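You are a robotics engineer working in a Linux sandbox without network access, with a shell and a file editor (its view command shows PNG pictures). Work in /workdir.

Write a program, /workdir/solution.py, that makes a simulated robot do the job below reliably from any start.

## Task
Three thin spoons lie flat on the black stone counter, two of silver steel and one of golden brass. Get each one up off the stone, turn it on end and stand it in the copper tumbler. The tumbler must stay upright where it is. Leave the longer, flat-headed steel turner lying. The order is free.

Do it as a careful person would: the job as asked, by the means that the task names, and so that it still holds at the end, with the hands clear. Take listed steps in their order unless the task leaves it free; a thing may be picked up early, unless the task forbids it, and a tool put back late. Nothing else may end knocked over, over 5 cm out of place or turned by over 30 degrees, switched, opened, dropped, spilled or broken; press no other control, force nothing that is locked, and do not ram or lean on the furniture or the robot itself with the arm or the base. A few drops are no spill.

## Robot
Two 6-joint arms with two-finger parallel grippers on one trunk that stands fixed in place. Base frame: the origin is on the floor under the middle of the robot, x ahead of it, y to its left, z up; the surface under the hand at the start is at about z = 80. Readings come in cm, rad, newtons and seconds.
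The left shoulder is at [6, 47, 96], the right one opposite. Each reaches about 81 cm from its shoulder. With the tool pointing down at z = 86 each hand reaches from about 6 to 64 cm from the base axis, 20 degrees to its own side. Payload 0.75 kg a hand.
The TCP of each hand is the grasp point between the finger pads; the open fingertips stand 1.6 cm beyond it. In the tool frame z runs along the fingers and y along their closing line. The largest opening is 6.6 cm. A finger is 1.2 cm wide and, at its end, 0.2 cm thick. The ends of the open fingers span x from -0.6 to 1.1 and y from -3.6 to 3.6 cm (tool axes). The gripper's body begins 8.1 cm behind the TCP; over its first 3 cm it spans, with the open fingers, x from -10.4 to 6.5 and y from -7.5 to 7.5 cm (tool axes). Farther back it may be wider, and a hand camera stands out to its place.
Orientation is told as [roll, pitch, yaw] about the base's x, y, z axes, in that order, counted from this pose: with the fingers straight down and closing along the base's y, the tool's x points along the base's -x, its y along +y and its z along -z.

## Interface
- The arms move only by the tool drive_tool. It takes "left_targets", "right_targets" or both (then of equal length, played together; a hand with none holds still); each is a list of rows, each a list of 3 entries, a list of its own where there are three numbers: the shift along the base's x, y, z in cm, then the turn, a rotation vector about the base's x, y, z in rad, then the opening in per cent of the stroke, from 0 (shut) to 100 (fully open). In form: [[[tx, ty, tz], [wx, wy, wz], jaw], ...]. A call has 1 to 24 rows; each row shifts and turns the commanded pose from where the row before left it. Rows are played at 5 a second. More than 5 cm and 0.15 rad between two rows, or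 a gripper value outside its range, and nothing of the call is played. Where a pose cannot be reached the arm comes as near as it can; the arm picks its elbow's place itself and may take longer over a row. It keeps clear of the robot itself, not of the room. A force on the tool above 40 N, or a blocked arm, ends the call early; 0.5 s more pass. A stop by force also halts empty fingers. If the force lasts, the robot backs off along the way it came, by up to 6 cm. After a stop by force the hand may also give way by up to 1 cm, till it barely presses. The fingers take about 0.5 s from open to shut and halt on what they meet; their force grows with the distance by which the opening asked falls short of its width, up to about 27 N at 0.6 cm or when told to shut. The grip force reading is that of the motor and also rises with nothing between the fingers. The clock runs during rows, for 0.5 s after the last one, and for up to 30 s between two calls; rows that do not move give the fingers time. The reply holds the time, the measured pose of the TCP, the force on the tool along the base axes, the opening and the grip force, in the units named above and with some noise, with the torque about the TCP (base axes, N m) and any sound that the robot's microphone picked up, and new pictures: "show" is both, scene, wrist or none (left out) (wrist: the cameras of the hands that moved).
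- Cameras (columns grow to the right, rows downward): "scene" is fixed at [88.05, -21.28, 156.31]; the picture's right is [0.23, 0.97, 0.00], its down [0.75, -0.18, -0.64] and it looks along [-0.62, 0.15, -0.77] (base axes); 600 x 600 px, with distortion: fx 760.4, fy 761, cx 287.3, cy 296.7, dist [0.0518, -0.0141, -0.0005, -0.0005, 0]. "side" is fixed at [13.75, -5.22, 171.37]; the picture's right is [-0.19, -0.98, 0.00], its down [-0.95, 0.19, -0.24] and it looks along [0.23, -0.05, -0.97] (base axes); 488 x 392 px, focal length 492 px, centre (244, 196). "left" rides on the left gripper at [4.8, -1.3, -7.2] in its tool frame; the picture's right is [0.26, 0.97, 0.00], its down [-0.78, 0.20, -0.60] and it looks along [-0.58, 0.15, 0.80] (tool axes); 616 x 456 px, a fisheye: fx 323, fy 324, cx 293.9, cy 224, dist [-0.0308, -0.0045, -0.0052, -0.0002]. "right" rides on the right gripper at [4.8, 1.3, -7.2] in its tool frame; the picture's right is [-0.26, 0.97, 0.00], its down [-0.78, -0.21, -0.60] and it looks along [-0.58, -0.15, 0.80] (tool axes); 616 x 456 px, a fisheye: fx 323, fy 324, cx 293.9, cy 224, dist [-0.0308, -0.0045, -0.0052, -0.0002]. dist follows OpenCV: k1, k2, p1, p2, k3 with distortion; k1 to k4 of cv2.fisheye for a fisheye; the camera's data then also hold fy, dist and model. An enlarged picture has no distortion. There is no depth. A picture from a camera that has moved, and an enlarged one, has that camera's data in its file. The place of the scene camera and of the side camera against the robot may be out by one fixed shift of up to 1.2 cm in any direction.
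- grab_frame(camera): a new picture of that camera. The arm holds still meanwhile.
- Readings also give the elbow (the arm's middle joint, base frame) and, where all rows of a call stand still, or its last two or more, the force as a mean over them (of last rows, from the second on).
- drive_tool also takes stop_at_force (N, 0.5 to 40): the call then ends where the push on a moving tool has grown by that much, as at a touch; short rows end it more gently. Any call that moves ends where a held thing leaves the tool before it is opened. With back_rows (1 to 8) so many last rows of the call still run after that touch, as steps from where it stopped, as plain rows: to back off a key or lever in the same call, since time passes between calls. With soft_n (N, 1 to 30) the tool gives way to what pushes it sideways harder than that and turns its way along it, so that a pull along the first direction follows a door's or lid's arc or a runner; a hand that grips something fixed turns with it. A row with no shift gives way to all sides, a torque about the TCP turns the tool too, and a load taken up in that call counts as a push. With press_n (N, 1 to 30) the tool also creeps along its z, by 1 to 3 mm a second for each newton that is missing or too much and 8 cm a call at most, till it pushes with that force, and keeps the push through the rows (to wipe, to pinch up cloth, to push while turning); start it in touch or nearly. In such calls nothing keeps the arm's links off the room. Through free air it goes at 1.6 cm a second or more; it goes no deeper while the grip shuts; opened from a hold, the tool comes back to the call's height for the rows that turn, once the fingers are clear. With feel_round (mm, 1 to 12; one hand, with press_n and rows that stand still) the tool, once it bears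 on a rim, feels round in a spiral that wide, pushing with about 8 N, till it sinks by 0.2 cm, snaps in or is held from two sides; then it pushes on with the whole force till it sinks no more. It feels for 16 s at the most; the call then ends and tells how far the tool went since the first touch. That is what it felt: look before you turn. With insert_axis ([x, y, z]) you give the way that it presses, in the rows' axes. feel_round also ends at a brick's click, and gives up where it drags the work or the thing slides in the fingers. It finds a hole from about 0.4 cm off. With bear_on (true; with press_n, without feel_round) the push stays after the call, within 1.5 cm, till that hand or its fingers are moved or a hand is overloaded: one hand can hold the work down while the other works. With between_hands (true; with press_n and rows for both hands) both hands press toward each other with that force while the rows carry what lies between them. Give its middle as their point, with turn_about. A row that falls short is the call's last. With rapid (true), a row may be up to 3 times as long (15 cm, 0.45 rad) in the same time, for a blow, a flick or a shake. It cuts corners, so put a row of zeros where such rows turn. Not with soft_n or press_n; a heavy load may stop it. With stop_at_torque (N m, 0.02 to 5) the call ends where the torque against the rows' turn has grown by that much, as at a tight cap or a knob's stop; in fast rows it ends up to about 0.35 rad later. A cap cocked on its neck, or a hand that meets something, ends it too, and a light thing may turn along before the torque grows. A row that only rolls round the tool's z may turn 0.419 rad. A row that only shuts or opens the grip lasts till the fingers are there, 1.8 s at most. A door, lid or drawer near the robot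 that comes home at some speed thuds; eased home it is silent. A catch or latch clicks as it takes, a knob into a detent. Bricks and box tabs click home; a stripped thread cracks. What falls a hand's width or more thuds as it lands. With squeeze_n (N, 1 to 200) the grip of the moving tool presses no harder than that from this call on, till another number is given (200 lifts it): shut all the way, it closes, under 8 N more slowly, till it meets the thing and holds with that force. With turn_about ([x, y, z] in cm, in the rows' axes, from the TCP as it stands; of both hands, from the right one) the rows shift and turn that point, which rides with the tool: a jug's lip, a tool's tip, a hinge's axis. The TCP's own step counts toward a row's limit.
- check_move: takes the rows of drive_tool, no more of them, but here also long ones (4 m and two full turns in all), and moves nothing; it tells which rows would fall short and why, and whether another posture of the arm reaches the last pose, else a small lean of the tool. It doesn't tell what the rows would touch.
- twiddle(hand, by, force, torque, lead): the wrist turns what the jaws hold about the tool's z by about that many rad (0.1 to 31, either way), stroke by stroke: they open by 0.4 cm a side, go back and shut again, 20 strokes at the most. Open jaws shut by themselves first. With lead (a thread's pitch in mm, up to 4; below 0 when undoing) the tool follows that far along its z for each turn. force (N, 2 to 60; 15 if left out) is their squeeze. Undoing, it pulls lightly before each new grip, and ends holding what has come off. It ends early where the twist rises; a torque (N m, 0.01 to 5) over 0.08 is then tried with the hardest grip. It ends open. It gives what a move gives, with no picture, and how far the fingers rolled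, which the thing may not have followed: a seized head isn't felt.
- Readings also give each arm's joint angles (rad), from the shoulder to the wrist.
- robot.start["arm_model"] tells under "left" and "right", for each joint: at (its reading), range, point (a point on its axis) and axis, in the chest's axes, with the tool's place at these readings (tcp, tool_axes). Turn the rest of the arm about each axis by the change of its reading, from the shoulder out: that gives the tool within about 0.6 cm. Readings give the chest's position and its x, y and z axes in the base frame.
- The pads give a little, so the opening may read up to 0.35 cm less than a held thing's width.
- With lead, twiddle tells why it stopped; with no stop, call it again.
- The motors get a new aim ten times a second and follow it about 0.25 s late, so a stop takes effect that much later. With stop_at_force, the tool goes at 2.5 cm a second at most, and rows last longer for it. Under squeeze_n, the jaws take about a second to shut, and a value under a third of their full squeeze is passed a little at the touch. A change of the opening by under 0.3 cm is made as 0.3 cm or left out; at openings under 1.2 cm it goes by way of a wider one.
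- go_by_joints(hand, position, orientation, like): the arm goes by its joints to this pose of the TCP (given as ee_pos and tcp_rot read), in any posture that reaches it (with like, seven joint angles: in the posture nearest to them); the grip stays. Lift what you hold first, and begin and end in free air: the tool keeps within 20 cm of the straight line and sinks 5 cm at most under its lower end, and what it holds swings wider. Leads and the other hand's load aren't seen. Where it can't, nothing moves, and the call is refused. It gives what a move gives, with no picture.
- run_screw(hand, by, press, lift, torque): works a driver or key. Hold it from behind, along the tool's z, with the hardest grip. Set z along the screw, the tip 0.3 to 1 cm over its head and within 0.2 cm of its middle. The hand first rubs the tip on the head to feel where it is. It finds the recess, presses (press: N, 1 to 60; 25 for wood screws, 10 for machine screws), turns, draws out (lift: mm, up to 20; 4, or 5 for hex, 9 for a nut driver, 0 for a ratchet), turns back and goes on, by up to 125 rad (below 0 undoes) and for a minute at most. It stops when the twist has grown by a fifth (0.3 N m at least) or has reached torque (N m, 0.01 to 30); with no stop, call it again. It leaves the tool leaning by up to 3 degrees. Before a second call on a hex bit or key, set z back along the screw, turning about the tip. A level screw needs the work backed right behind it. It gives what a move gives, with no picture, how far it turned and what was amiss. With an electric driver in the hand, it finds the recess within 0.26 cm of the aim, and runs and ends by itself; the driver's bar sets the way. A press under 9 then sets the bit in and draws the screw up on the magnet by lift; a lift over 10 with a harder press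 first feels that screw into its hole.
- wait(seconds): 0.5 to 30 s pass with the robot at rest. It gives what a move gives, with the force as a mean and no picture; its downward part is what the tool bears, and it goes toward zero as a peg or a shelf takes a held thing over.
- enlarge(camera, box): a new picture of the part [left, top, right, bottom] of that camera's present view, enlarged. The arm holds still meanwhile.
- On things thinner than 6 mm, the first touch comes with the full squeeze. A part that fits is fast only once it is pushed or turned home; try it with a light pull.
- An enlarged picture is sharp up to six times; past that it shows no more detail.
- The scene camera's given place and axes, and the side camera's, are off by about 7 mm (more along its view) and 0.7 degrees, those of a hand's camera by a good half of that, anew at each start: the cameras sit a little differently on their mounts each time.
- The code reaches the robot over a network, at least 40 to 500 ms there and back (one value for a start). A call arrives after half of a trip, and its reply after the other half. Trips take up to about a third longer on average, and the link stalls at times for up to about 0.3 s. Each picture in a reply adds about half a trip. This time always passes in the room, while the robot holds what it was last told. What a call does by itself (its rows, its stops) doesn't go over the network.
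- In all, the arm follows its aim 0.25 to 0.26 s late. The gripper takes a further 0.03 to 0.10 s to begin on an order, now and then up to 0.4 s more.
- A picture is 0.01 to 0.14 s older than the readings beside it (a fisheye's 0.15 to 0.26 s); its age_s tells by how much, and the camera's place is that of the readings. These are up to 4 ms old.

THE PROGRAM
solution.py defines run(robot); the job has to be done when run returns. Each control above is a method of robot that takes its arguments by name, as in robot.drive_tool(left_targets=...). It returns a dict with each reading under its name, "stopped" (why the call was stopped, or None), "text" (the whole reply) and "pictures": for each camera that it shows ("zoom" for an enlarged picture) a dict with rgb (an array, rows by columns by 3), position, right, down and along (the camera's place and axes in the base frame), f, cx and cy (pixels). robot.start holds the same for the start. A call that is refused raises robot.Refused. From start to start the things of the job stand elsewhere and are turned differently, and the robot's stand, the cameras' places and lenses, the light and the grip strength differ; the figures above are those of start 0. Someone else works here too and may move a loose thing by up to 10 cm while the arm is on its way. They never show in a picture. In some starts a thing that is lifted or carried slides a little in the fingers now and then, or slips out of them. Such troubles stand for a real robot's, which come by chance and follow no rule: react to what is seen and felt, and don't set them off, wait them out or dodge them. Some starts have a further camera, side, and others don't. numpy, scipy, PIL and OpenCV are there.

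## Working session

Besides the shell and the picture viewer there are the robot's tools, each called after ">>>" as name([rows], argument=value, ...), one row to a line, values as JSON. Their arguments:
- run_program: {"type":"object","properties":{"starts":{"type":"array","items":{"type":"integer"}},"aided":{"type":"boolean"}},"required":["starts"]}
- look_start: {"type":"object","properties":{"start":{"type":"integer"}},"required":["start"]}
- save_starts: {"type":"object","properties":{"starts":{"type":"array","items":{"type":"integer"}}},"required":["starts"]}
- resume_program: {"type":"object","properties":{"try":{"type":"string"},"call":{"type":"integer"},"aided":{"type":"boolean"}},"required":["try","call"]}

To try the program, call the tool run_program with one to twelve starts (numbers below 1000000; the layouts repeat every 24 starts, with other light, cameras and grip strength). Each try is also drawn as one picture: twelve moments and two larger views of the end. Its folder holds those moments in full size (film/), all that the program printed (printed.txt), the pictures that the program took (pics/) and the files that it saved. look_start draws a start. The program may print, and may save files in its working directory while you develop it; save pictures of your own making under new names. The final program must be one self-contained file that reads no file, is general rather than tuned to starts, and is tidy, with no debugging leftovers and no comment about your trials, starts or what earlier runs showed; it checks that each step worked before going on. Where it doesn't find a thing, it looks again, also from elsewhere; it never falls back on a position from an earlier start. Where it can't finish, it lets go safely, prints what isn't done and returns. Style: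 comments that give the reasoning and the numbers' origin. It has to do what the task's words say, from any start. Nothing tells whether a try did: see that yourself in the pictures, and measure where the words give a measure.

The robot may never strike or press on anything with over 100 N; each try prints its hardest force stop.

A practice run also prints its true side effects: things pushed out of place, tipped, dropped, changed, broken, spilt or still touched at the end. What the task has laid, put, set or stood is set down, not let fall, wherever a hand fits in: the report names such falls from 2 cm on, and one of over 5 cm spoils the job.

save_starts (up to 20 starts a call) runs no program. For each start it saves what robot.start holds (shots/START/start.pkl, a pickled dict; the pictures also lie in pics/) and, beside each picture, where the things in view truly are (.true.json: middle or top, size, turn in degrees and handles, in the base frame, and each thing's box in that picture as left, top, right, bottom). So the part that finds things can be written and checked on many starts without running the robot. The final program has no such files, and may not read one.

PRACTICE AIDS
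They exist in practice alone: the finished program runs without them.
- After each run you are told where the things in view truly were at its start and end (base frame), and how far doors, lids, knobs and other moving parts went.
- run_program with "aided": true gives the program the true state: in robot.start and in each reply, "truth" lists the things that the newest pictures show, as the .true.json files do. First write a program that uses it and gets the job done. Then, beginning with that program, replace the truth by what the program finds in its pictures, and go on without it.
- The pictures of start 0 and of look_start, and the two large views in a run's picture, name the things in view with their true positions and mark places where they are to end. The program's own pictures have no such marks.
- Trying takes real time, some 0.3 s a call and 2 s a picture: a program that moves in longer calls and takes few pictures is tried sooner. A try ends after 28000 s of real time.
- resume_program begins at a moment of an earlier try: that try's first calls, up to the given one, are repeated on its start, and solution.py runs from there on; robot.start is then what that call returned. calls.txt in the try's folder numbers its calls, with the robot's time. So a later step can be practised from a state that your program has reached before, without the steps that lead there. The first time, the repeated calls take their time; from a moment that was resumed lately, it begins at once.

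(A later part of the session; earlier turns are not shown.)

```bash
cd /workdir && ls dev runs && cat dev/a2.py
```

```text
dev:
a1.py
a2.py
cam.py
common.py
exp1.py
explib.py
kin.py
m.png
mont.py
plantest.py
scene0.png
scene1.png
side.png

runs:
003_start0
004_start3
004_start4
005_start0
005_start1
005_start2
005_start5
005_start6
005_start7
005_start8
005_start9
import numpy as np, cv2, pickle
from scipy.spatial.transform import Rotation as Rot
UP=np.array([0.,0.,1.]); DOWN=np.diag([-1.,1.,-1.]); STONE=80.0
RIM_Z=89.8; FLOOR_Z=80.4
NIP=np.array([0.55,0,1.5])
def turn(v): return Rot.from_rotvec(v).as_matrix()
def turn_of(R): return Rot.from_matrix(R).as_rotvec()
def Rz(t): c,s=np.cos(t),np.sin(t); return np.array([[c,-s,0],[s,c,0],[0,0,1.]])
def Ry(t): c,s=np.cos(t),np.sin(t); return np.array([[c,0,s],[0,1.,0],[-s,0,c]])
def wrap(a): return (a+np.pi)%(2*np.pi)-np.pi
def level(yaw): return np.array([np.cos(yaw),np.sin(yaw),0.])
def attitude(heading,lean): return Rz(heading)@Ry(-lean)@DOWN
def hull():
    pts=[]
    for t in np.linspace(0.15,1,6):
        for x in (-0.6-3.5*t,1.1+2.5*t):
            for y in (-1,0,1): pts.append((x,y*(2.2+3.5*t),1.6-9.7*t))
    for z in (-8.1,-11.1):
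        for x in (-4.5,-1.5,1.5,4.5):
            for y in (-7.5,-4,0,4,7.5): pts.append((x,y,z))
        for x in (-10.4,-7.5,6.5):
            for y in (-3.2,0,3.2): pts.append((x,y,z))
    for x in (3.3,6.5):
        for y in (-3,0,3): pts.append((x,y,-6.5))
    for z in (-14,-18,-22):
        for a in np.arange(0,6.2,0.785): pts.append((4.5*np.cos(a),4.5*np.sin(a),z))
    return np.array(pts)
HULL=hull()
class Spoon:
    def __init__(s,end,yaw,length): s.end=np.array([end[0],end[1],STONE+0.15]); s.yaw=yaw; s.length=length
    def at(s,d): return s.end+d*level(s.yaw)
    def __repr__(s): return f'Spoon({s.at(s.length/2)[:2]},{np.degrees(s.yaw):.0f},{s.length})'
class Arm:
    def __init__(s,robot,name):
        s.robot=robot; s.name=name; s.jaw=100; s.read=robot.start; s.load=np.zeros((0,3))
        m=robot.start['arm_model'][name]
        s.idx=[i for i,a in enumerate(m['axis']) if np.linalg.norm(a)>.5]
        s.range=np.array(m['range'])[s.idx]
        P=np.array(m['point'])[s.idx]
        s.S=np.array(robot.start['chest position'])+P[1]; s.sign=np.sign(m['axis'][0][2])
        s.l1=np.linalg.norm(P[2]-P[1]); s.l2=np.linalg.norm(P[4]-P[2]); s.l3=np.linalg.norm(m['tcp']-P[4])
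        u=P[2]-P[1]; at=np.array(m['at'])[s.idx]
        s.a1=np.arctan2(u@level(s.sign*at[0]),u[2])-at[1]
    def fk(s,q):
        A=Rz(s.sign*q[0]); B=A@Ry(q[1]+q[2])
        R=B@Rz(s.sign*q[3])@Ry(q[4])@Rz(s.sign*q[5])
        return s.S+s.l1*(A@Ry(q[1]+s.a1))[:,2]+s.l2*B[:,2]+s.l3*R[:,2],R
    def ik(s,p,R,reach=59.8):
        W=p-s.l3*R[:,2]-s.S; d=np.linalg.norm(W)
        if not 12<d<reach: return None
        yaw=np.arctan2(W[1],W[0]); e=np.arccos((d*d-s.l1**2-s.l2**2)/(2*s.l1*s.l2))
        q2=np.arctan2(np.hypot(W[0],W[1]),W[2])-np.arctan2(s.l2*np.sin(e),s.l1+s.l2*np.cos(e))-s.a1; q3=e+s.a1
        M=(Rz(yaw)@Ry(q2+q3)).T@R
        q=np.array([s.sign*yaw,q2,q3,s.sign*np.arctan2(M[1,2],M[0,2]),np.arccos(np.clip(M[2,2],-1,1)),s.sign*np.arctan2(M[2,1],-M[2,0])])
        if np.all(q>s.range[:,0]+0.08) and np.all(q<s.range[:,1]-0.08) and q[4]>0.3: return q
    @property
    def p(s): return np.array(s.read[s.name+'_ee_pos'])
    @property
    def R(s): return Rot.from_euler('xyz',s.read[s.name+'_tcp_rot']).as_matrix()@DOWN
    @property
    def q(s): return np.array(s.read[s.name+'_joint angles'])[s.idx]
    @property
    def width(s): return s.read[s.name+'_gripper_width']
    def play(s,rows,show='none',**k):
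        for i in range(0,len(rows),24):
            s.read=s.robot.drive_tool(**{s.name+'_targets':rows[i:i+24]},show=show if i+24>=len(rows) else 'none',**k)
            if s.read['stopped']: print('   STOP',s.read['stopped'][:250]); return False
        return True
    def follow(s,poses,step=3.5,swing=0.13,still=0,**k):
        rows=[]; p0,R0=s.p,s.R
        for p,R in poses:
            d=p-p0; w=turn_of(R@R0.T); n=max(1,int(np.ceil(max(np.linalg.norm(d)/step,np.linalg.norm(w)/swing))))
            rows+=[[(d/n).tolist(),(w/n).tolist(),s.jaw]]*n; p0,R0=p,R
        return s.play(rows+[[[0,0,0],[0,0,0],s.jaw]]*still,**k)
    def go(s,p,R=None,**k): return s.follow([(p,s.R if R is None else R)],**k)
    def grip(s,cm,n=3,**k):
        s.jaw=float(np.clip(cm/6.6*100,0,100)); return s.play([[[0,0,0],[0,0,0],s.jaw]]*n,**k)
    def route(s,q0,q1,room):
        best=None
        t=np.linspace(0,1,41)
        for lift in (0,0.08,0.16,0.25,0.35,0.5):
            ease=np.clip((t-0.1)/0.8,0,1) if lift else t
            Q=q0+np.outer(ease,q1-q0); Q[:,1]-=lift*np.minimum(1,4*np.minimum(t,1-t))
            P=[s.fk(q) for q in Q]
            c=np.array([room.clearance(p,R,s.load) for p,R in P])
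            worst=(c-np.minimum(2.0,np.minimum(c[0]+8*t,c[-1]+8*(1-t)))).min()
            if best is None or worst>best[0]: best=(worst,P)
            if worst>-0.3: break
        return best
    def travel(s,p,R,room,**k):
        q=s.ik(p,R,60.4)
        worst,P=s.route(s.q,q,room)
        if worst<-0.3: print('   route tight',worst)
        keep=[]; last=P[0]
        for a,b in zip(P[1:],P[2:]):
            if np.linalg.norm(b[0]-last[0])>3.5 or np.linalg.norm(turn_of(b[1]@last[1].T))>0.13: keep.append(a); last=a
        ok=s.follow(keep+[P[-1]],**k)
        if np.abs(s.q-q).max()>0.2: print('   posture differs',s.q,q)
        return ok
    def say(s,tag):
        o=s.read
        print(f"{s.name[0]} {tag:9s} t={o['time']:.1f} p={s.p} F={o[s.name+'_force']} w={s.width} q={s.q}")
class Room:
    def __init__(s): s.cup=None; s.inside=0
    def clearance(s,p,R,load=np.zeros((0,3)),cup=True):
        P=p+np.vstack([HULL,load])@R.T
        c=[(P[18:,2]-STONE).min(), np.maximum(P[:,0]-20,P[:,2]-84).min(), np.max([48-P[:,0],P[:,1]+48,P[:,2]-93],0).min()]
        if cup and s.cup is not None:
            r=np.hypot(*(P[:,:2]-s.cup[:2]).T)
            c.append(np.maximum(r-3.6,P[:,2]-RIM_Z).min()-1)
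            if s.inside: c.append(np.max([r-6.5,P[:,2]-97.5,RIM_Z-P[:,2]],0).min()-1)
        return min(c)

GRIP_AT=2.5
def nip_pose(point,R): return point-R@NIP,R
def upright(approach,lean,tilt=0): return attitude(approach+np.pi,lean-np.pi/2+tilt)
def spoon_axis(lean): return np.array([-np.cos(lean),0,np.sin(lean)])
def grasp_ok(arm,point,heading,lean,room,reach):
    R=attitude(heading,lean); qs=[]
    for off in (0*UP,3*UP,6*UP):
        p,_=nip_pose(point+off,R); q=arm.ik(p,R,reach if not off.any() else 60)
        if q is None or room.clearance(p,R)<1.0: return None
        qs.append(q)
    if np.abs(np.diff(qs,axis=0)).max()>0.6: return None
    return qs[0]
def insert_ok(arm,cup,approach,lean,reach=58.5):
    qs=[]
    for z,tilt,back in ((93,0.15,-2.5),(93,0,0),(100,0,0),(107,0,0),(107,0,8)):
        R=upright(approach,lean,tilt); p,_=nip_pose(np.array([cup[0],cup[1],z])-back*level(approach),R)
        q=arm.ik(p,R,reach)
        if q is None: return None
        qs.append(q)
    if np.abs(np.diff(qs,axis=0)).max()>0.7: return None
    return qs[0]
LEANS=np.radians([30,20,10])
def approaches(arm,cup,lean): return [a for a in np.radians(np.arange(-150,151,10)) if insert_ok(arm,cup,a,lean) is not None]
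def seg_dist(a,b,c,d):
    P=np.linspace(a,b,9)[:,None,:2]; Q=np.linspace(c,d,12)[None,:,:2]
    return np.linalg.norm(P-Q,axis=2).min()
class Job:
    def __init__(s,robot):
        s.r=robot; s.arms=[Arm(robot,h) for h in ('left','right')]; s.room=Room(); s.approach=None
    def truth(s,pics=True):
        T={}
        for c in [c for c in ('scene','side') if c in s.r.start['pictures']]:
            o=s.r.grab_frame(camera=c)
            for t in o['truth']: T[(t['name'],tuple(t.get('centre',t.get('top'))))]=t
        return list(T.values())
    def survey(s):
        T=s.truth(); s.flat=[]; spoons=[]
        for t in T:
            if t['name']=='copper tumbler': s.room.cup=np.array(t['centre']); print('  cup',t['centre'],t['tilt'])
            if 'spoon' in t['name'] or 'turner' in t['name']:
                yaw=np.radians(t['yaw']); sp=Spoon(np.array(t['centre'])-level(yaw)*t['size'][0]/2,yaw,t['size'][0])
                if t['centre'][2]<81:
                    s.flat.append(sp)
                    if 'spoon' in t['name']: spoons.append(sp)
                else: print('  standing',t['name'],np.array(t['centre'])-s.room.cup if s.room.cup is not None else t['centre'],t['yaw'],t['tilt'],t['foot_top_z'])
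        s.ins={(a.name,l):approaches(a,s.room.cup,l) for a in s.arms for l in LEANS}
        return spoons
    def park(s,arm):
        p=arm.S+[20,0,12]; arm.travel(p,attitude(0,0),s.room)
    def direct(s,sp,reach=58.8):
        best=None
        for arm in s.arms:
            for i,lean in enumerate(LEANS):
                A=s.ins[arm.name,lean]
                if not A: continue
                q=grasp_ok(arm,sp.at(GRIP_AT),sp.yaw,lean,s.room,reach)
                if q is None: continue
                a0=0 if s.approach is None else s.approach
                a=min(A,key=lambda a:abs(wrap(a-a0)))
                cost=0.3*i+abs(wrap(a-a0))+max(0,0.7-q[4])*2
                if best is None or cost<best[0]: best=(cost,arm,lean,a)
        return best
    def shift_plan(s,sp):
        G=[]
        for arm in s.arms:
            for d in (2.5,5,7.5,sp.length-5.5):
                for flip in (0,np.pi):
                    for lean in np.radians([0,15,30,-15,40]):
                        q=grasp_ok(arm,sp.at(d),sp.yaw+flip,lean,s.room,58.8)
                        if q is not None: G.append((abs(lean-0.15)+abs(d-7.5)*0.05+max(0,0.7-q[4])*2+max(0,0.8-q[2]),arm,d,flip,lean))
        G.sort(key=lambda g:g[0])
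        T=[]
        mid=sp.at(sp.length/2)
        for x in np.arange(36,58,4):
            for y in np.arange(-32,33,4):
                for yaw in np.radians(np.arange(-180,180,20)):
                    T.append((np.hypot(x-mid[0],y-mid[1])/10+abs(wrap(yaw-sp.yaw))*0.5,x,y,yaw))
        T.sort()
        for c,x,y,yaw in T:
            t=Spoon(np.array([x,y,0])-level(yaw)*sp.length/2,yaw,sp.length)
            a,b=t.at(0),t.at(t.length)
            if min(a[0],b[0])<34 or max(abs(a[1]),abs(b[1]))>37: continue
            if seg_dist(a,b,s.room.cup,s.room.cup)<9: continue
            if any(seg_dist(a,b,o.at(0),o.at(o.length))<6 for o in s.flat if o is not sp): continue
            d=s.direct(t,56)
            if d is None or d[0]>0.9: continue
            for _,arm,dd,flip,lean in G:
                if grasp_ok(arm,t.at(dd),yaw+flip,lean,s.room,58.8) is not None: return arm,dd,flip,lean,t
    def tag(s,name,arm,**k): s.r.log.append(('tag',dict(name=name,arm=arm.name,**k),arm.read))
    def touch(s,arm,z,**k):
        arm.play([[[0,0,0],[0,0,0],arm.jaw]]*10,press_n=3,insert_axis=[0,0,-1],**k); arm.say('press'); print('      above nominal',round(arm.p[2]-z,2))
    def pick(s,arm,sp,d,heading,lean):
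        R=attitude(heading,lean); arm.jaw=55
        p,_=nip_pose(sp.at(d),R); info=dict(end=sp.end,yaw=sp.yaw,length=sp.length,d=d,heading=heading,lean=lean)
        arm.travel(p+6*UP,R,s.room,still=1,show='wrist'); arm.say('look'); s.tag('look',arm,**info)
        arm.go(p+3*UP,R,still=1,step=1.5)
        arm.go(p+1.5*UP,R,still=1,step=1,show='wrist'); print('      err',arm.p-p-1.5*UP,turn_of(arm.R@R.T)); s.tag('near',arm,**info)
        for t in arm.read['truth']:
            if 'spoon' in t['name'] and 1<np.linalg.norm(t['centre']-sp.at(sp.length/2))<11 and t['centre'][2]<81 and all(np.linalg.norm(t['centre']-o.at(o.length/2))>1 for o in s.flat):
                print('MOVED',t); arm.go(arm.p+6*UP); return False
        s.touch(arm,p[2],show='wrist'); print('      err',arm.p-p,turn_of(arm.R@R.T)); s.tag('touch',arm,**info)
        arm.grip(0,4,show='wrist'); arm.say('shut'); s.tag('shut',arm,**info)
        arm.go(arm.p+5*UP,step=1,still=1,show='wrist'); arm.say('lift'); s.tag('lift',arm,**info)
        a=R.T@level(sp.yaw)
        arm.load=NIP+np.outer(np.linspace(-d,sp.length-d,6),a)
        s.held(arm)
        return arm.width>0.3
    def held(s,arm):
        for t in arm.read.get('truth',[]):
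            if 'spoon' in t['name'] and t['centre'][2]>80.5 and np.linalg.norm(t['centre']-arm.p)<9.5 and (t['centre'][2]>90 or t['tilt']<45):
                print('      held',t['centre'],t['yaw'],t['tilt'],t['foot_top_z'],'tool',arm.R.T@(t['centre']-arm.p),'model',arm.load.mean(0)); return t
    def shift(s,sp,plan):
        arm,d,flip,lean,t=plan; print('SHIFT',sp,arm.name,d,flip,np.degrees(lean),t)
        if s.pick(arm,sp,d,sp.yaw+flip,lean):
            R=attitude(t.yaw+flip,lean); p,_=nip_pose(t.at(d),R)
            arm.travel(p+3*UP,R,s.room,show='wrist'); arm.say('moved'); s.tag('moved',arm); s.held(arm)
            s.touch(arm,p[2])
        arm.grip(3); arm.load=np.zeros((0,3))
        arm.go(arm.p+6*UP,step=1.5)
        s.park(arm)
    def stand(s,sp,plan):
        _,arm,lean,a=plan; print('STAND',sp,arm.name,np.degrees(lean),np.degrees(a))
        if s.approach is None: s.approach=a
        tip=NIP+(sp.length-GRIP_AT)*spoon_axis(lean); cup=s.room.cup*[1,1,0]; e=level(a)
        def pose(foot,z,tilt=0):
            R=upright(a,lean,tilt); return cup+foot*e+z*UP-R@tip,R
        arm.jaw=100
        arm.travel(*pose(-5,RIM_Z+5),s.room); arm.go(*pose(-0.5,RIM_Z+2.5),step=2); arm.go(*pose(-0.5,RIM_Z+2),step=2,still=1,show='wrist'); s.tag('teach',arm,a=a,lean=lean)
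        if not s.pick(arm,sp,GRIP_AT,sp.yaw,lean):
            arm.grip(3); arm.load=np.zeros((0,3)); s.park(arm); return
        arm.travel(*pose(-5,RIM_Z+5),s.room,still=1,show='wrist'); arm.say('back'); s.held(arm); s.tag('back',arm)
        arm.go(*pose(-0.5,RIM_Z+2.5),step=2); arm.go(*pose(-0.5,RIM_Z+2),step=2,still=1,show='both'); arm.say('over'); t=s.held(arm); s.tag('over',arm)
        if arm.width<0.3:
            print('LOST'); arm.grip(3); arm.load=np.zeros((0,3)); s.park(arm); return
        for u in arm.read['truth']:
            if u['name']=='copper tumbler': cup=np.array(u['centre'])*[1,1,0]
        if t:
            off=arm.R.T@(t['centre']-arm.p)-arm.load.mean(0); tip+=off
        foot=[-0.7,-1.0,-1.0][s.room.inside]; tilt=0.2; low=[0.6,1.2,1.6][s.room.inside]
        for f,z,tl in ((-0.7,RIM_Z+1,0),(-0.8,RIM_Z-2,0),(foot,FLOOR_Z+4,tilt/2),(foot,FLOOR_Z+low,tilt)):
            p,R=pose(f,z,tl)
            arm.go(p,R,step=0.6,swing=0.03,still=1,show='wrist'); arm.say('in'); print('      err',arm.p-p,turn_of(arm.R@R.T)); s.tag('in',arm)
            for t in arm.read['truth']:
                if ('spoon' in t['name'] and t['centre'][2]>81) or t['name']=='copper tumbler': print('        ',t['name'],np.array(t['centre'])-cup,t['yaw'],t['tilt'],t['foot_top_z'])
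        arm.grip(2.5,4,show='wrist'); arm.load=np.zeros((0,3)); s.room.inside+=1; s.tag('open',arm)
        arm.go(arm.p-3*e+7*UP,step=1.5); arm.jaw=100
        arm.go(*pose(-0.5,RIM_Z+2),still=1,show='wrist'); s.tag('after',arm)
        s.park(arm)
    def run(s):
        s.room.cup=np.array([t for t in s.r.start['truth'] if t['name']=='copper tumbler'][0]['centre'])
        for a in s.arms: s.park(a)
        for k in range(8):
            spoons=s.survey(); print('lying',spoons)
            if not spoons: break
            plans=[(s.direct(sp),sp) for sp in spoons]
            good=[(p,sp) for p,sp in plans if p]
            bad=[sp for p,sp in plans if not p]
            sh=[(s.shift_plan(sp),sp) for sp in bad[:1]]
            if sh and sh[0][0]: s.shift(sh[0][1],sh[0][0])
            elif good:
                p,sp=min(good,key=lambda g:g[0][0]-g[1].length); s.stand(sp,p)
            else: print('no plan'); break
        for c in ('scene',):
            pic=s.r.start['pictures'][c]
            v=s.room.cup+[0,0,3]-pic['position']; u=pic['f']*v@pic['right']/(v@pic['along'])+pic['cx']; w=pic['f']*v@pic['down']/(v@pic['along'])+pic['cy']; h=pic['f']*12/(v@pic['along'])
            try: s.r.enlarge(camera=c,box=[int(max(0,u-h)),int(max(0,w-h)),int(u+h),int(w+h)])
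            except s.r.Refused as e: print(e)
class Rec:
    def __init__(s,robot): s.r=robot; s.start=robot.start; s.Refused=robot.Refused; s.log=[('start',{},robot.start)]
    def __getattr__(s,n):
        f=getattr(s.r,n)
        def g(**k):
            o=f(**k); s.log.append((n,k,o)); return o
        return g
    def save(s): pickle.dump(s.log,open('log.pkl','wb'))
def run(robot):
    np.set_printoptions(precision=2,suppress=True,linewidth=200)
    r=Rec(robot)
    try: Job(r).run()
    finally: r.save()
```

```bash
cd /workdir && cat dev/cam.py dev/common.py dev/mont.py; cat runs/005_start5/printed.txt
```

```text
import numpy as np, cv2
from scipy.spatial.transform import Rotation as Rot
class Cam:
    def __init__(s,pic):
        s.rgb=pic['rgb']; s.p=np.array(pic['position'],float)
        U,_,V=np.linalg.svd(np.array([pic['right'],pic['down'],pic['along']],float)); s.R=U@V
        s.f=np.array([pic['f'],pic.get('fy') or pic['f']]); s.c=np.array([pic['cx'],pic['cy']])
        s.dist=pic.get('dist'); s.model=pic.get('model')
    def proj(s,P):
        X=(np.asarray(P,float)-s.p)@s.R.T
        if s.model=='fisheye':
            r=np.hypot(X[...,0],X[...,1])+1e-9; t=np.arctan2(r,X[...,2]); k=s.dist; t2=np.minimum(t,1.3)**2
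            xy=X[...,:2]*(t*(1+t2*(k[0]+t2*(k[1]+t2*(k[2]+t2*k[3]))))/r)[...,None]
        else:
            xy=X[...,:2]/np.maximum(X[...,2:],1e-3)
            if s.dist is not None:
                k1,k2,p1,p2,k3=s.dist; x,y=xy[...,0],xy[...,1]; r2=np.minimum(x*x+y*y,1.0)
                g=1+r2*(k1+r2*(k2+r2*k3))
                xy=np.stack([x*g+2*p1*x*y+p2*(r2+2*x*x),y*g+p1*(r2+2*y*y)+2*p2*x*y],-1)
        return xy*s.f+s.c
    def ray(s,uv):
        uv=np.asarray(uv,float); K=np.array([[s.f[0],0,s.c[0]],[0,s.f[1],s.c[1]],[0,0,1]]); a=uv.reshape(-1,1,2)
        if s.model=='fisheye': xy=cv2.fisheye.undistortPoints(a,K,np.array(s.dist,float))
        else: xy=cv2.undistortPoints(a,K,None if s.dist is None else np.array(s.dist,float))
        d=np.c_[xy.reshape(-1,2),np.ones(len(a))]@s.R
        return (d/np.linalg.norm(d,axis=1,keepdims=True)).reshape(uv.shape[:-1]+(3,))
    def hit(s,uv,z):
        d=s.ray(uv); return s.p+d*((z-s.p[2])/d[...,2])[...,None]
    def ortho(s,x0,x1,y0,y1,res,z=80,img=None):
        X,Y=np.meshgrid(np.arange(x0,x1,res),np.arange(y0,y1,res),indexing='ij')
        uv=s.proj(np.stack([X,Y,np.full_like(X,z)],-1)).astype(np.float32)
        return cv2.remap(s.rgb if img is None else img,uv[...,0],uv[...,1],cv2.INTER_LINEAR)
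def spoon_outline(c,yaw,L,z=80.3):
    a=np.linspace(-2.9,2.9,30)
    pts=[(-L/2,-.55),(L/2-4.2,-.3)]+[(L/2-2.1+2.1*np.cos(t),1.5*np.sin(t)) for t in a]+[(L/2-4.2,.3),(-L/2,.55)]
    pts=np.array(pts); d=np.array([np.cos(yaw),np.sin(yaw)]); n=np.array([-d[1],d[0]])
    xy=np.array(c[:2])+pts[:,:1]*d+pts[:,1:]*n
    return np.c_[xy,np.full(len(xy),z)]
def draw_truth(cam,things,scale=1):
    im=cv2.resize(cam.rgb[:,:,::-1],None,fx=scale,fy=scale,interpolation=cv2.INTER_CUBIC)
    def pl(P,col):
        P=np.vstack([np.linspace(a,b,4) for a,b in zip(P,np.roll(P,-1,0))])
        cv2.polylines(im,[np.clip(((cam.proj(P)+.5)*scale-.5)*16,-1e5,1e5).astype(np.int32)],True,col,1,cv2.LINE_AA,4)
    for t in things:
        if 'spoon' in t['name'] and t['tilt']<10: pl(spoon_outline(t['centre'],np.radians(t['yaw']),t['size'][0],t['centre'][2]+.1),(255,0,255))
        if t['name']=='copper tumbler':
            a=np.linspace(0,2*np.pi,40)
            for r,z in ((3.3,89.8),(2.5,80)): pl(np.c_[t['centre'][0]+r*np.cos(a),t['centre'][1]+r*np.sin(a),np.full(40,z)],(255,255,0))
    return im
import pickle, json, glob, numpy as np, cv2, os
def load(s):
    st=pickle.load(open(f'/workdir/shots/{s}/start.pkl','rb'))
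    things={}
    for f in glob.glob(f'/workdir/shots/{s}/pics/*.true.json'):
        for t in json.load(open(f))['things']:
            key=(t['name'],tuple(t.get('centre',t.get('top'))))
            things[key]=t
    return st,list(things.values())
import sys,cv2,numpy as np
def mont(files,out,cols=3,w=616,h=456,labels=None):
    ims=[]
    for i,f in enumerate(files):
        im=cv2.imread(f) if isinstance(f,str) else f
        s=min(w/im.shape[1],h/im.shape[0]); im=cv2.resize(im,None,fx=s,fy=s,interpolation=cv2.INTER_AREA if s<1 else cv2.INTER_CUBIC)
        c=np.zeros((h,w,3),np.uint8); c[:im.shape[0],:im.shape[1]]=im[:h,:w]
        lab=labels[i] if labels else (f.split('/')[-1] if isinstance(f,str) else str(i))
        cv2.putText(c,lab,(4,16),0,0.5,(0,255,255),1); ims.append(c)
    while len(ims)%cols: ims.append(np.zeros_like(ims[0]))
    cv2.imwrite(out,np.vstack([np.hstack(ims[i:i+cols]) for i in range(0,len(ims),cols)]))
if __name__=='__main__':
    mont(sys.argv[2:],'/workdir/dev/m.png',int(sys.argv[1]))
lying [Spoon([37.1 25.5],-26,15.0), Spoon([ 32.1 -21.4],-76,17.0), Spoon([54.8 18.9],75,15.0)]
SHIFT Spoon([54.8 18.9],75,15.0) left 7.5 3.141592653589793 14.999999999999998 Spoon([52. 20.],60,15.0)
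l look      t=12.8 p=[54.13 19.29 87.56] F=[-19.7, 10.0, 0.8] w=3.59 q=[ 0.43  0.79  0.98  0.28  1.36 -1.46]
      err [-0.07 -0.11 -0.04] [-0. -0.  0.]
l press     t=18.3 p=[54.76 18.64 81.77] F=[-4.7, 4.2, 9.0] w=3.65 q=[ 0.44  0.87  1.03  0.28  1.2  -1.49]
      above nominal 0.03
      err [-0.   -0.12  0.03] [-0.   -0.01  0.  ]
l shut      t=20.1 p=[54.67 18.59 81.8 ] F=[-18.5, 8.4, 6.8] w=0.63 q=[ 0.44  0.87  1.03  0.28  1.21 -1.49]
l lift      t=22.1 p=[54.1  18.84 83.52] F=[1.4, -0.6, -8.0] w=0.63 q=[ 0.44  0.87  0.97  0.27  1.32 -1.46]
      held [54.0, 19.2, 82.0] 82.0 3 [81.6, 82.5] tool [ 0.69 -0.11  1.4 ] model [0.55 0.   1.5 ]
l moved     t=23.5 p=[52.18 19.68 85.39] F=[23.5, -10.5, -4.2] w=0.63 q=[ 0.43  0.76  1.11  0.28  1.29 -1.74]
      held [52.4, 20.0, 83.9] 67.0 1 [83.6, 84.2] tool [0.78 0.02 1.33] model [0.55 0.   1.5 ]
l press     t=26.3 p=[52.39 19.57 84.54] F=[7.2, -2.9, 3.8] w=0.63 q=[ 0.43  0.76  1.15  0.29  1.23 -1.77]
      above nominal 2.8
lying [Spoon([37.1 25.5],-26,15.0), Spoon([ 32.1 -21.4],-76,17.0), Spoon([52.5 19.9],67,15.0)]
STAND Spoon([ 32.1 -21.4],-76,17.0) left 29.999999999999996 0.0
l look      t=51.6 p=[ 30.49 -15.15  87.52] F=[-11.9, 25.1, -0.7] w=3.59 q=[ 1.18  0.94  0.76  0.08  0.95 -0.17]
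      err [ 0.03 -0.01 -0.  ] [-0.  0.  0.]
l press     t=57.3 p=[ 30.76 -15.42  81.62] F=[3.4, -9.0, 10.5] w=3.59 q=[ 1.17  0.99  0.87  0.11  0.75 -0.21]
      above nominal -0.1
      err [ 0.18 -0.11 -0.1 ] [-0.01 -0.01  0.01]
l shut      t=59.5 p=[ 31.2  -15.23  81.58] F=[-4.9, 13.9, 5.9] w=0.8 q=[ 1.17  0.99  0.87  0.1   0.75 -0.21]
l lift      t=61.6 p=[ 30.5  -14.58  82.32] F=[1.8, -1.6, -9.3] w=0.78 q=[ 1.17  0.99  0.83  0.1   0.86 -0.2 ]
      held [31.9, -20.5, 81.0] -70.0 2 [80.6, 81.4] tool [-4.84 -0.09  3.91] model [-4.65  0.    4.5 ]
   posture differs [ 1.33  0.63  0.74 -0.93  1.51 -1.91] [ 1.35  0.5   1.07 -1.04  1.38 -1.68]
l back      t=66.6 p=[ 34.52  -3.1  111.06] F=[5.4, -22.0, 3.3] w=0.78 q=[ 1.33  0.63  0.74 -0.93  1.51 -1.91]
      held [35.0, -3.9, 105.3] -150.0 84 [96.7, 113.9] tool [-4.38  1.06  3.7 ] model [-4.65  0.    4.5 ]
l over      t=69.2 p=[ 38.66  -1.22 107.25] F=[2.4, -10.1, 0.0] w=0.78 q=[ 1.26  0.54  1.08 -1.04  1.27 -1.68]
      held [39.6, -2.4, 101.6] -95.0 89 [93.0, 110.2] tool [-4.45  1.13  3.62] model [-4.65  0.    4.5 ]
l in        t=71.3 p=[ 39.05  -0.28 104.38] F=[6.8, -23.6, 0.7] w=0.78 q=[ 1.25  0.53  1.2  -1.07  1.22 -1.6 ]
      err [-0.04 -0.01 -0.59] [ 0.01  0.   -0.  ]
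         brass spoon [-0.8  0.  98.7] -100.0 89 [90.0, 107.3]
         copper tumbler [ 0.   0.  84.9] 53.0 0 [80.0, 89.8]
l in        t=73.3 p=[ 39.04   0.   102.8 ] F=[4.1, -16.7, 1.5] w=0.78 q=[ 1.25  0.53  1.26 -1.1   1.19 -1.53]
      err [0.05 0.27 0.83] [-0.01 -0.01  0.01]
         brass spoon [-0.8  0.2 97.1] -96.0 89 [88.4, 105.7]
         copper tumbler [ 0.   0.  84.9] 53.0 0 [80.0, 89.8]
l in        t=75.9 p=[ 40.29  -0.06 100.11] F=[-3.3, 5.6, 3.6] w=0.78 q=[ 1.2   0.55  1.25 -1.    1.12 -1.56]
      err [-0.22  0.21  1.53] [-0.03 -0.01 -0.  ]
         brass spoon [-0.1  0.  94.3] -127.0 84 [85.7, 102.9]
         copper tumbler [ 0.   0.  84.9] 53.0 0 [80.0, 89.8]
l in        t=78.8 p=[41.82  0.05 94.83] F=[-9.1, 16.9, 0.9] w=0.78 q=[ 1.15  0.64  1.21 -0.89  1.08 -1.64]
      err [-0.11  0.32 -0.23] [0.01 0.01 0.  ]
         brass spoon [ 0.8  0.3 88.9] -155.0 77 [80.4, 97.3]
         copper tumbler [ 0.   0.  84.9] 53.0 0 [80.0, 89.8]
  standing brass spoon [1.6 0.5 3.2] -158.0 64 [80.3, 95.9]
lying [Spoon([37.1 25.5],-26,15.0), Spoon([52.5 19.9],67,15.0)]
STAND Spoon([52.5 19.9],67,15.0) left 20.0 0.0
l look      t=115.8 p=[50.67 15.55 87.55] F=[-12.7, 11.1, 0.6] w=3.57 q=[ 0.73  0.88  0.82 -0.32  1.56  1.93]
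      err [-0.04  0.03  0.04] [-0.01 -0.    0.  ]
l press     t=121.3 p=[50.49 15.34 82.08] F=[6.6, -8.5, 12.0] w=3.61 q=[ 0.74  0.92  0.93 -0.33  1.4   1.98]
      above nominal 0.33
      err [-0.06  0.04  0.33] [-0.01 -0.01 -0.  ]
l shut      t=123.1 p=[50.45 15.25 81.97] F=[5.4, -5.4, 10.3] w=0.82 q=[ 0.74  0.92  0.94 -0.34  1.4   1.99]
l lift      t=125.1 p=[49.99 15.67 83.91] F=[0.1, -0.8, -8.2] w=0.82 q=[ 0.74  0.92  0.89 -0.34  1.5   1.95]
      held [51.4, 20.6, 82.4] 73.0 2 [81.9, 82.9] tool [-4.2   0.58  3.26] model [-4.15  0.    3.21]
l back      t=136.0 p=[ 34.72  -2.07 109.95] F=[-0.3, 2.7, 3.6] w=0.82 q=[ 1.38  0.57  1.05 -1.24  1.42 -1.57]
      held [35.6, -3.2, 104.3] -99.0 89 [96.7, 111.9] tool [-5.05  1.2   2.66] model [-4.15  0.    3.21]
l over      t=138.7 p=[ 38.62  -1.37 104.22] F=[-0.8, -4.3, 2.2] w=0.82 q=[ 1.29  0.57  1.24 -1.28  1.23 -1.43]
      held [39.3, -2.6, 98.5] -106.0 88 [90.9, 106.1] tool [-5.15  1.23  2.59] model [-4.15  0.    3.21]
l in        t=140.4 p=[ 39.37  -0.44 102.17] F=[4.9, -22.1, -2.6] w=0.82 q=[ 1.27  0.56  1.31 -1.29  1.2  -1.4 ]
      err [ 0.05 -0.27 -1.85] [ 0.03  0.01 -0.01]
         brass spoon [ 1.6  0.5 88.1] -158.0 64 [80.3, 95.9]
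         steel spoon [-0.7 -0.1 96.4] -116.0 87 [88.8, 104.0]
         copper tumbler [ 0.   0.  84.9] 53.0 0 [80.0, 89.8]
l in        t=141.8 p=[ 39.34  -0.06 101.22] F=[6.5, -20.4, -3.2] w=0.82 q=[ 1.27  0.56  1.35 -1.32  1.19 -1.32]
      err [0.12 0.11 0.2 ] [-0. -0.  0.]
         brass spoon [ 1.6  0.5 88.1] -158.0 64 [80.3, 95.9]
         steel spoon [-0.7  0.1 95.5] -106.0 88 [87.9, 103.1]
         copper tumbler [ 0.   0.  84.9] 53.0 0 [80.0, 89.8]
l in        t=144.3 p=[40.07  0.17 99.62] F=[-5.9, 11.0, -0.1] w=0.82 q=[ 1.24  0.56  1.35 -1.23  1.13 -1.35]
      err [-0.28  0.34  2.  ] [-0.03 -0.01  0.01]
         brass spoon [ 1.6  0.5 88.1] -158.0 64 [80.3, 95.9]
         steel spoon [-0.5  0.2 93.8] -129.0 83 [86.2, 101.4]
         copper tumbler [ 0.   0.  84.9] 53.0 0 [80.0, 89.8]
l in        t=147.2 p=[41.67 -0.09 94.7 ] F=[-7.6, 16.1, 2.1] w=0.82 q=[ 1.2   0.65  1.31 -1.14  1.07 -1.41]
      err [0.   0.08 0.01] [ 0. -0.  0.]
         brass spoon [ 1.6  0.5 88.3] -157.0 68 [80.2, 96.4]
         steel spoon [ 0.4  0.1 88.9] -154.0 75 [81.4, 96.3]
         copper tumbler [ 0.   0.  84.9] 53.0 0 [80.0, 89.8]
  standing brass spoon [1.7 0.4 3.4] -158.0 68 [80.2, 96.3]
  standing steel spoon [0.8 0.8 2.4] -156.0 67 [80.2, 94.4]
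lying [Spoon([37.1 25.5],-26,15.0)]
STAND Spoon([37.1 25.5],-26,15.0) left 10.0 0.0
l look      t=182.9 p=[32.84 27.59 88.05] F=[-0.4, -0.6, 5.7] w=3.59 q=[ 0.65  0.    2.22 -0.05  0.76  0.22]
      err [ 0.02 -0.04 -0.03] [0. 0. 0.]
l press     t=188.6 p=[32.84 27.48 81.96] F=[1.2, -0.4, 7.0] w=3.59 q=[ 0.65  0.16  2.29 -0.06  0.52  0.25]
      above nominal 0.24
      err [-0.02 -0.09  0.24] [-0. -0.  0.]
l shut      t=190.5 p=[32.84 27.5  81.93] F=[-3.5, 3.5, 6.8] w=0.78 q=[ 0.65  0.16  2.29 -0.07  0.52  0.25]
   STOP stopped in row 3 (left hand): the force on the tool passed its limit at 40 N (the readings are from after the stop); the commanded pose is now the measured one
l lift      t=191.7 p=[32.75 27.59 81.93] F=[1.3, -2.0, -0.4] w=0.76 q=[ 0.65  0.16  2.29 -0.06  0.53  0.24]
   STOP stopped in row 4 (left hand): the held thing left the tool; the commanded pose is now the measured one
   posture differs [ 1.19 -0.06  1.56 -1.05  1.13 -0.95] [ 1.4   0.53  1.32 -1.45  1.36 -1.32]
l back      t=199.4 p=[ 36.66  12.83 120.16] F=[1.7, -5.2, 4.3] w=0.0 q=[ 1.19 -0.06  1.56 -1.05  1.13 -0.95]
l over      t=203.5 p=[ 38.66  -1.5  103.95] F=[-4.5, 18.0, 0.3] w=0.0 q=[ 1.31  0.6   1.31 -1.49  1.27 -1.27]
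LOST
  standing brass spoon [1.7 0.4 3.4] -158.0 68 [80.2, 96.3]
  standing steel spoon [0.8 0.8 2.4] -156.0 67 [80.2, 94.4]
lying [Spoon([21.3 42.7],-38,15.0)]
no plan
```

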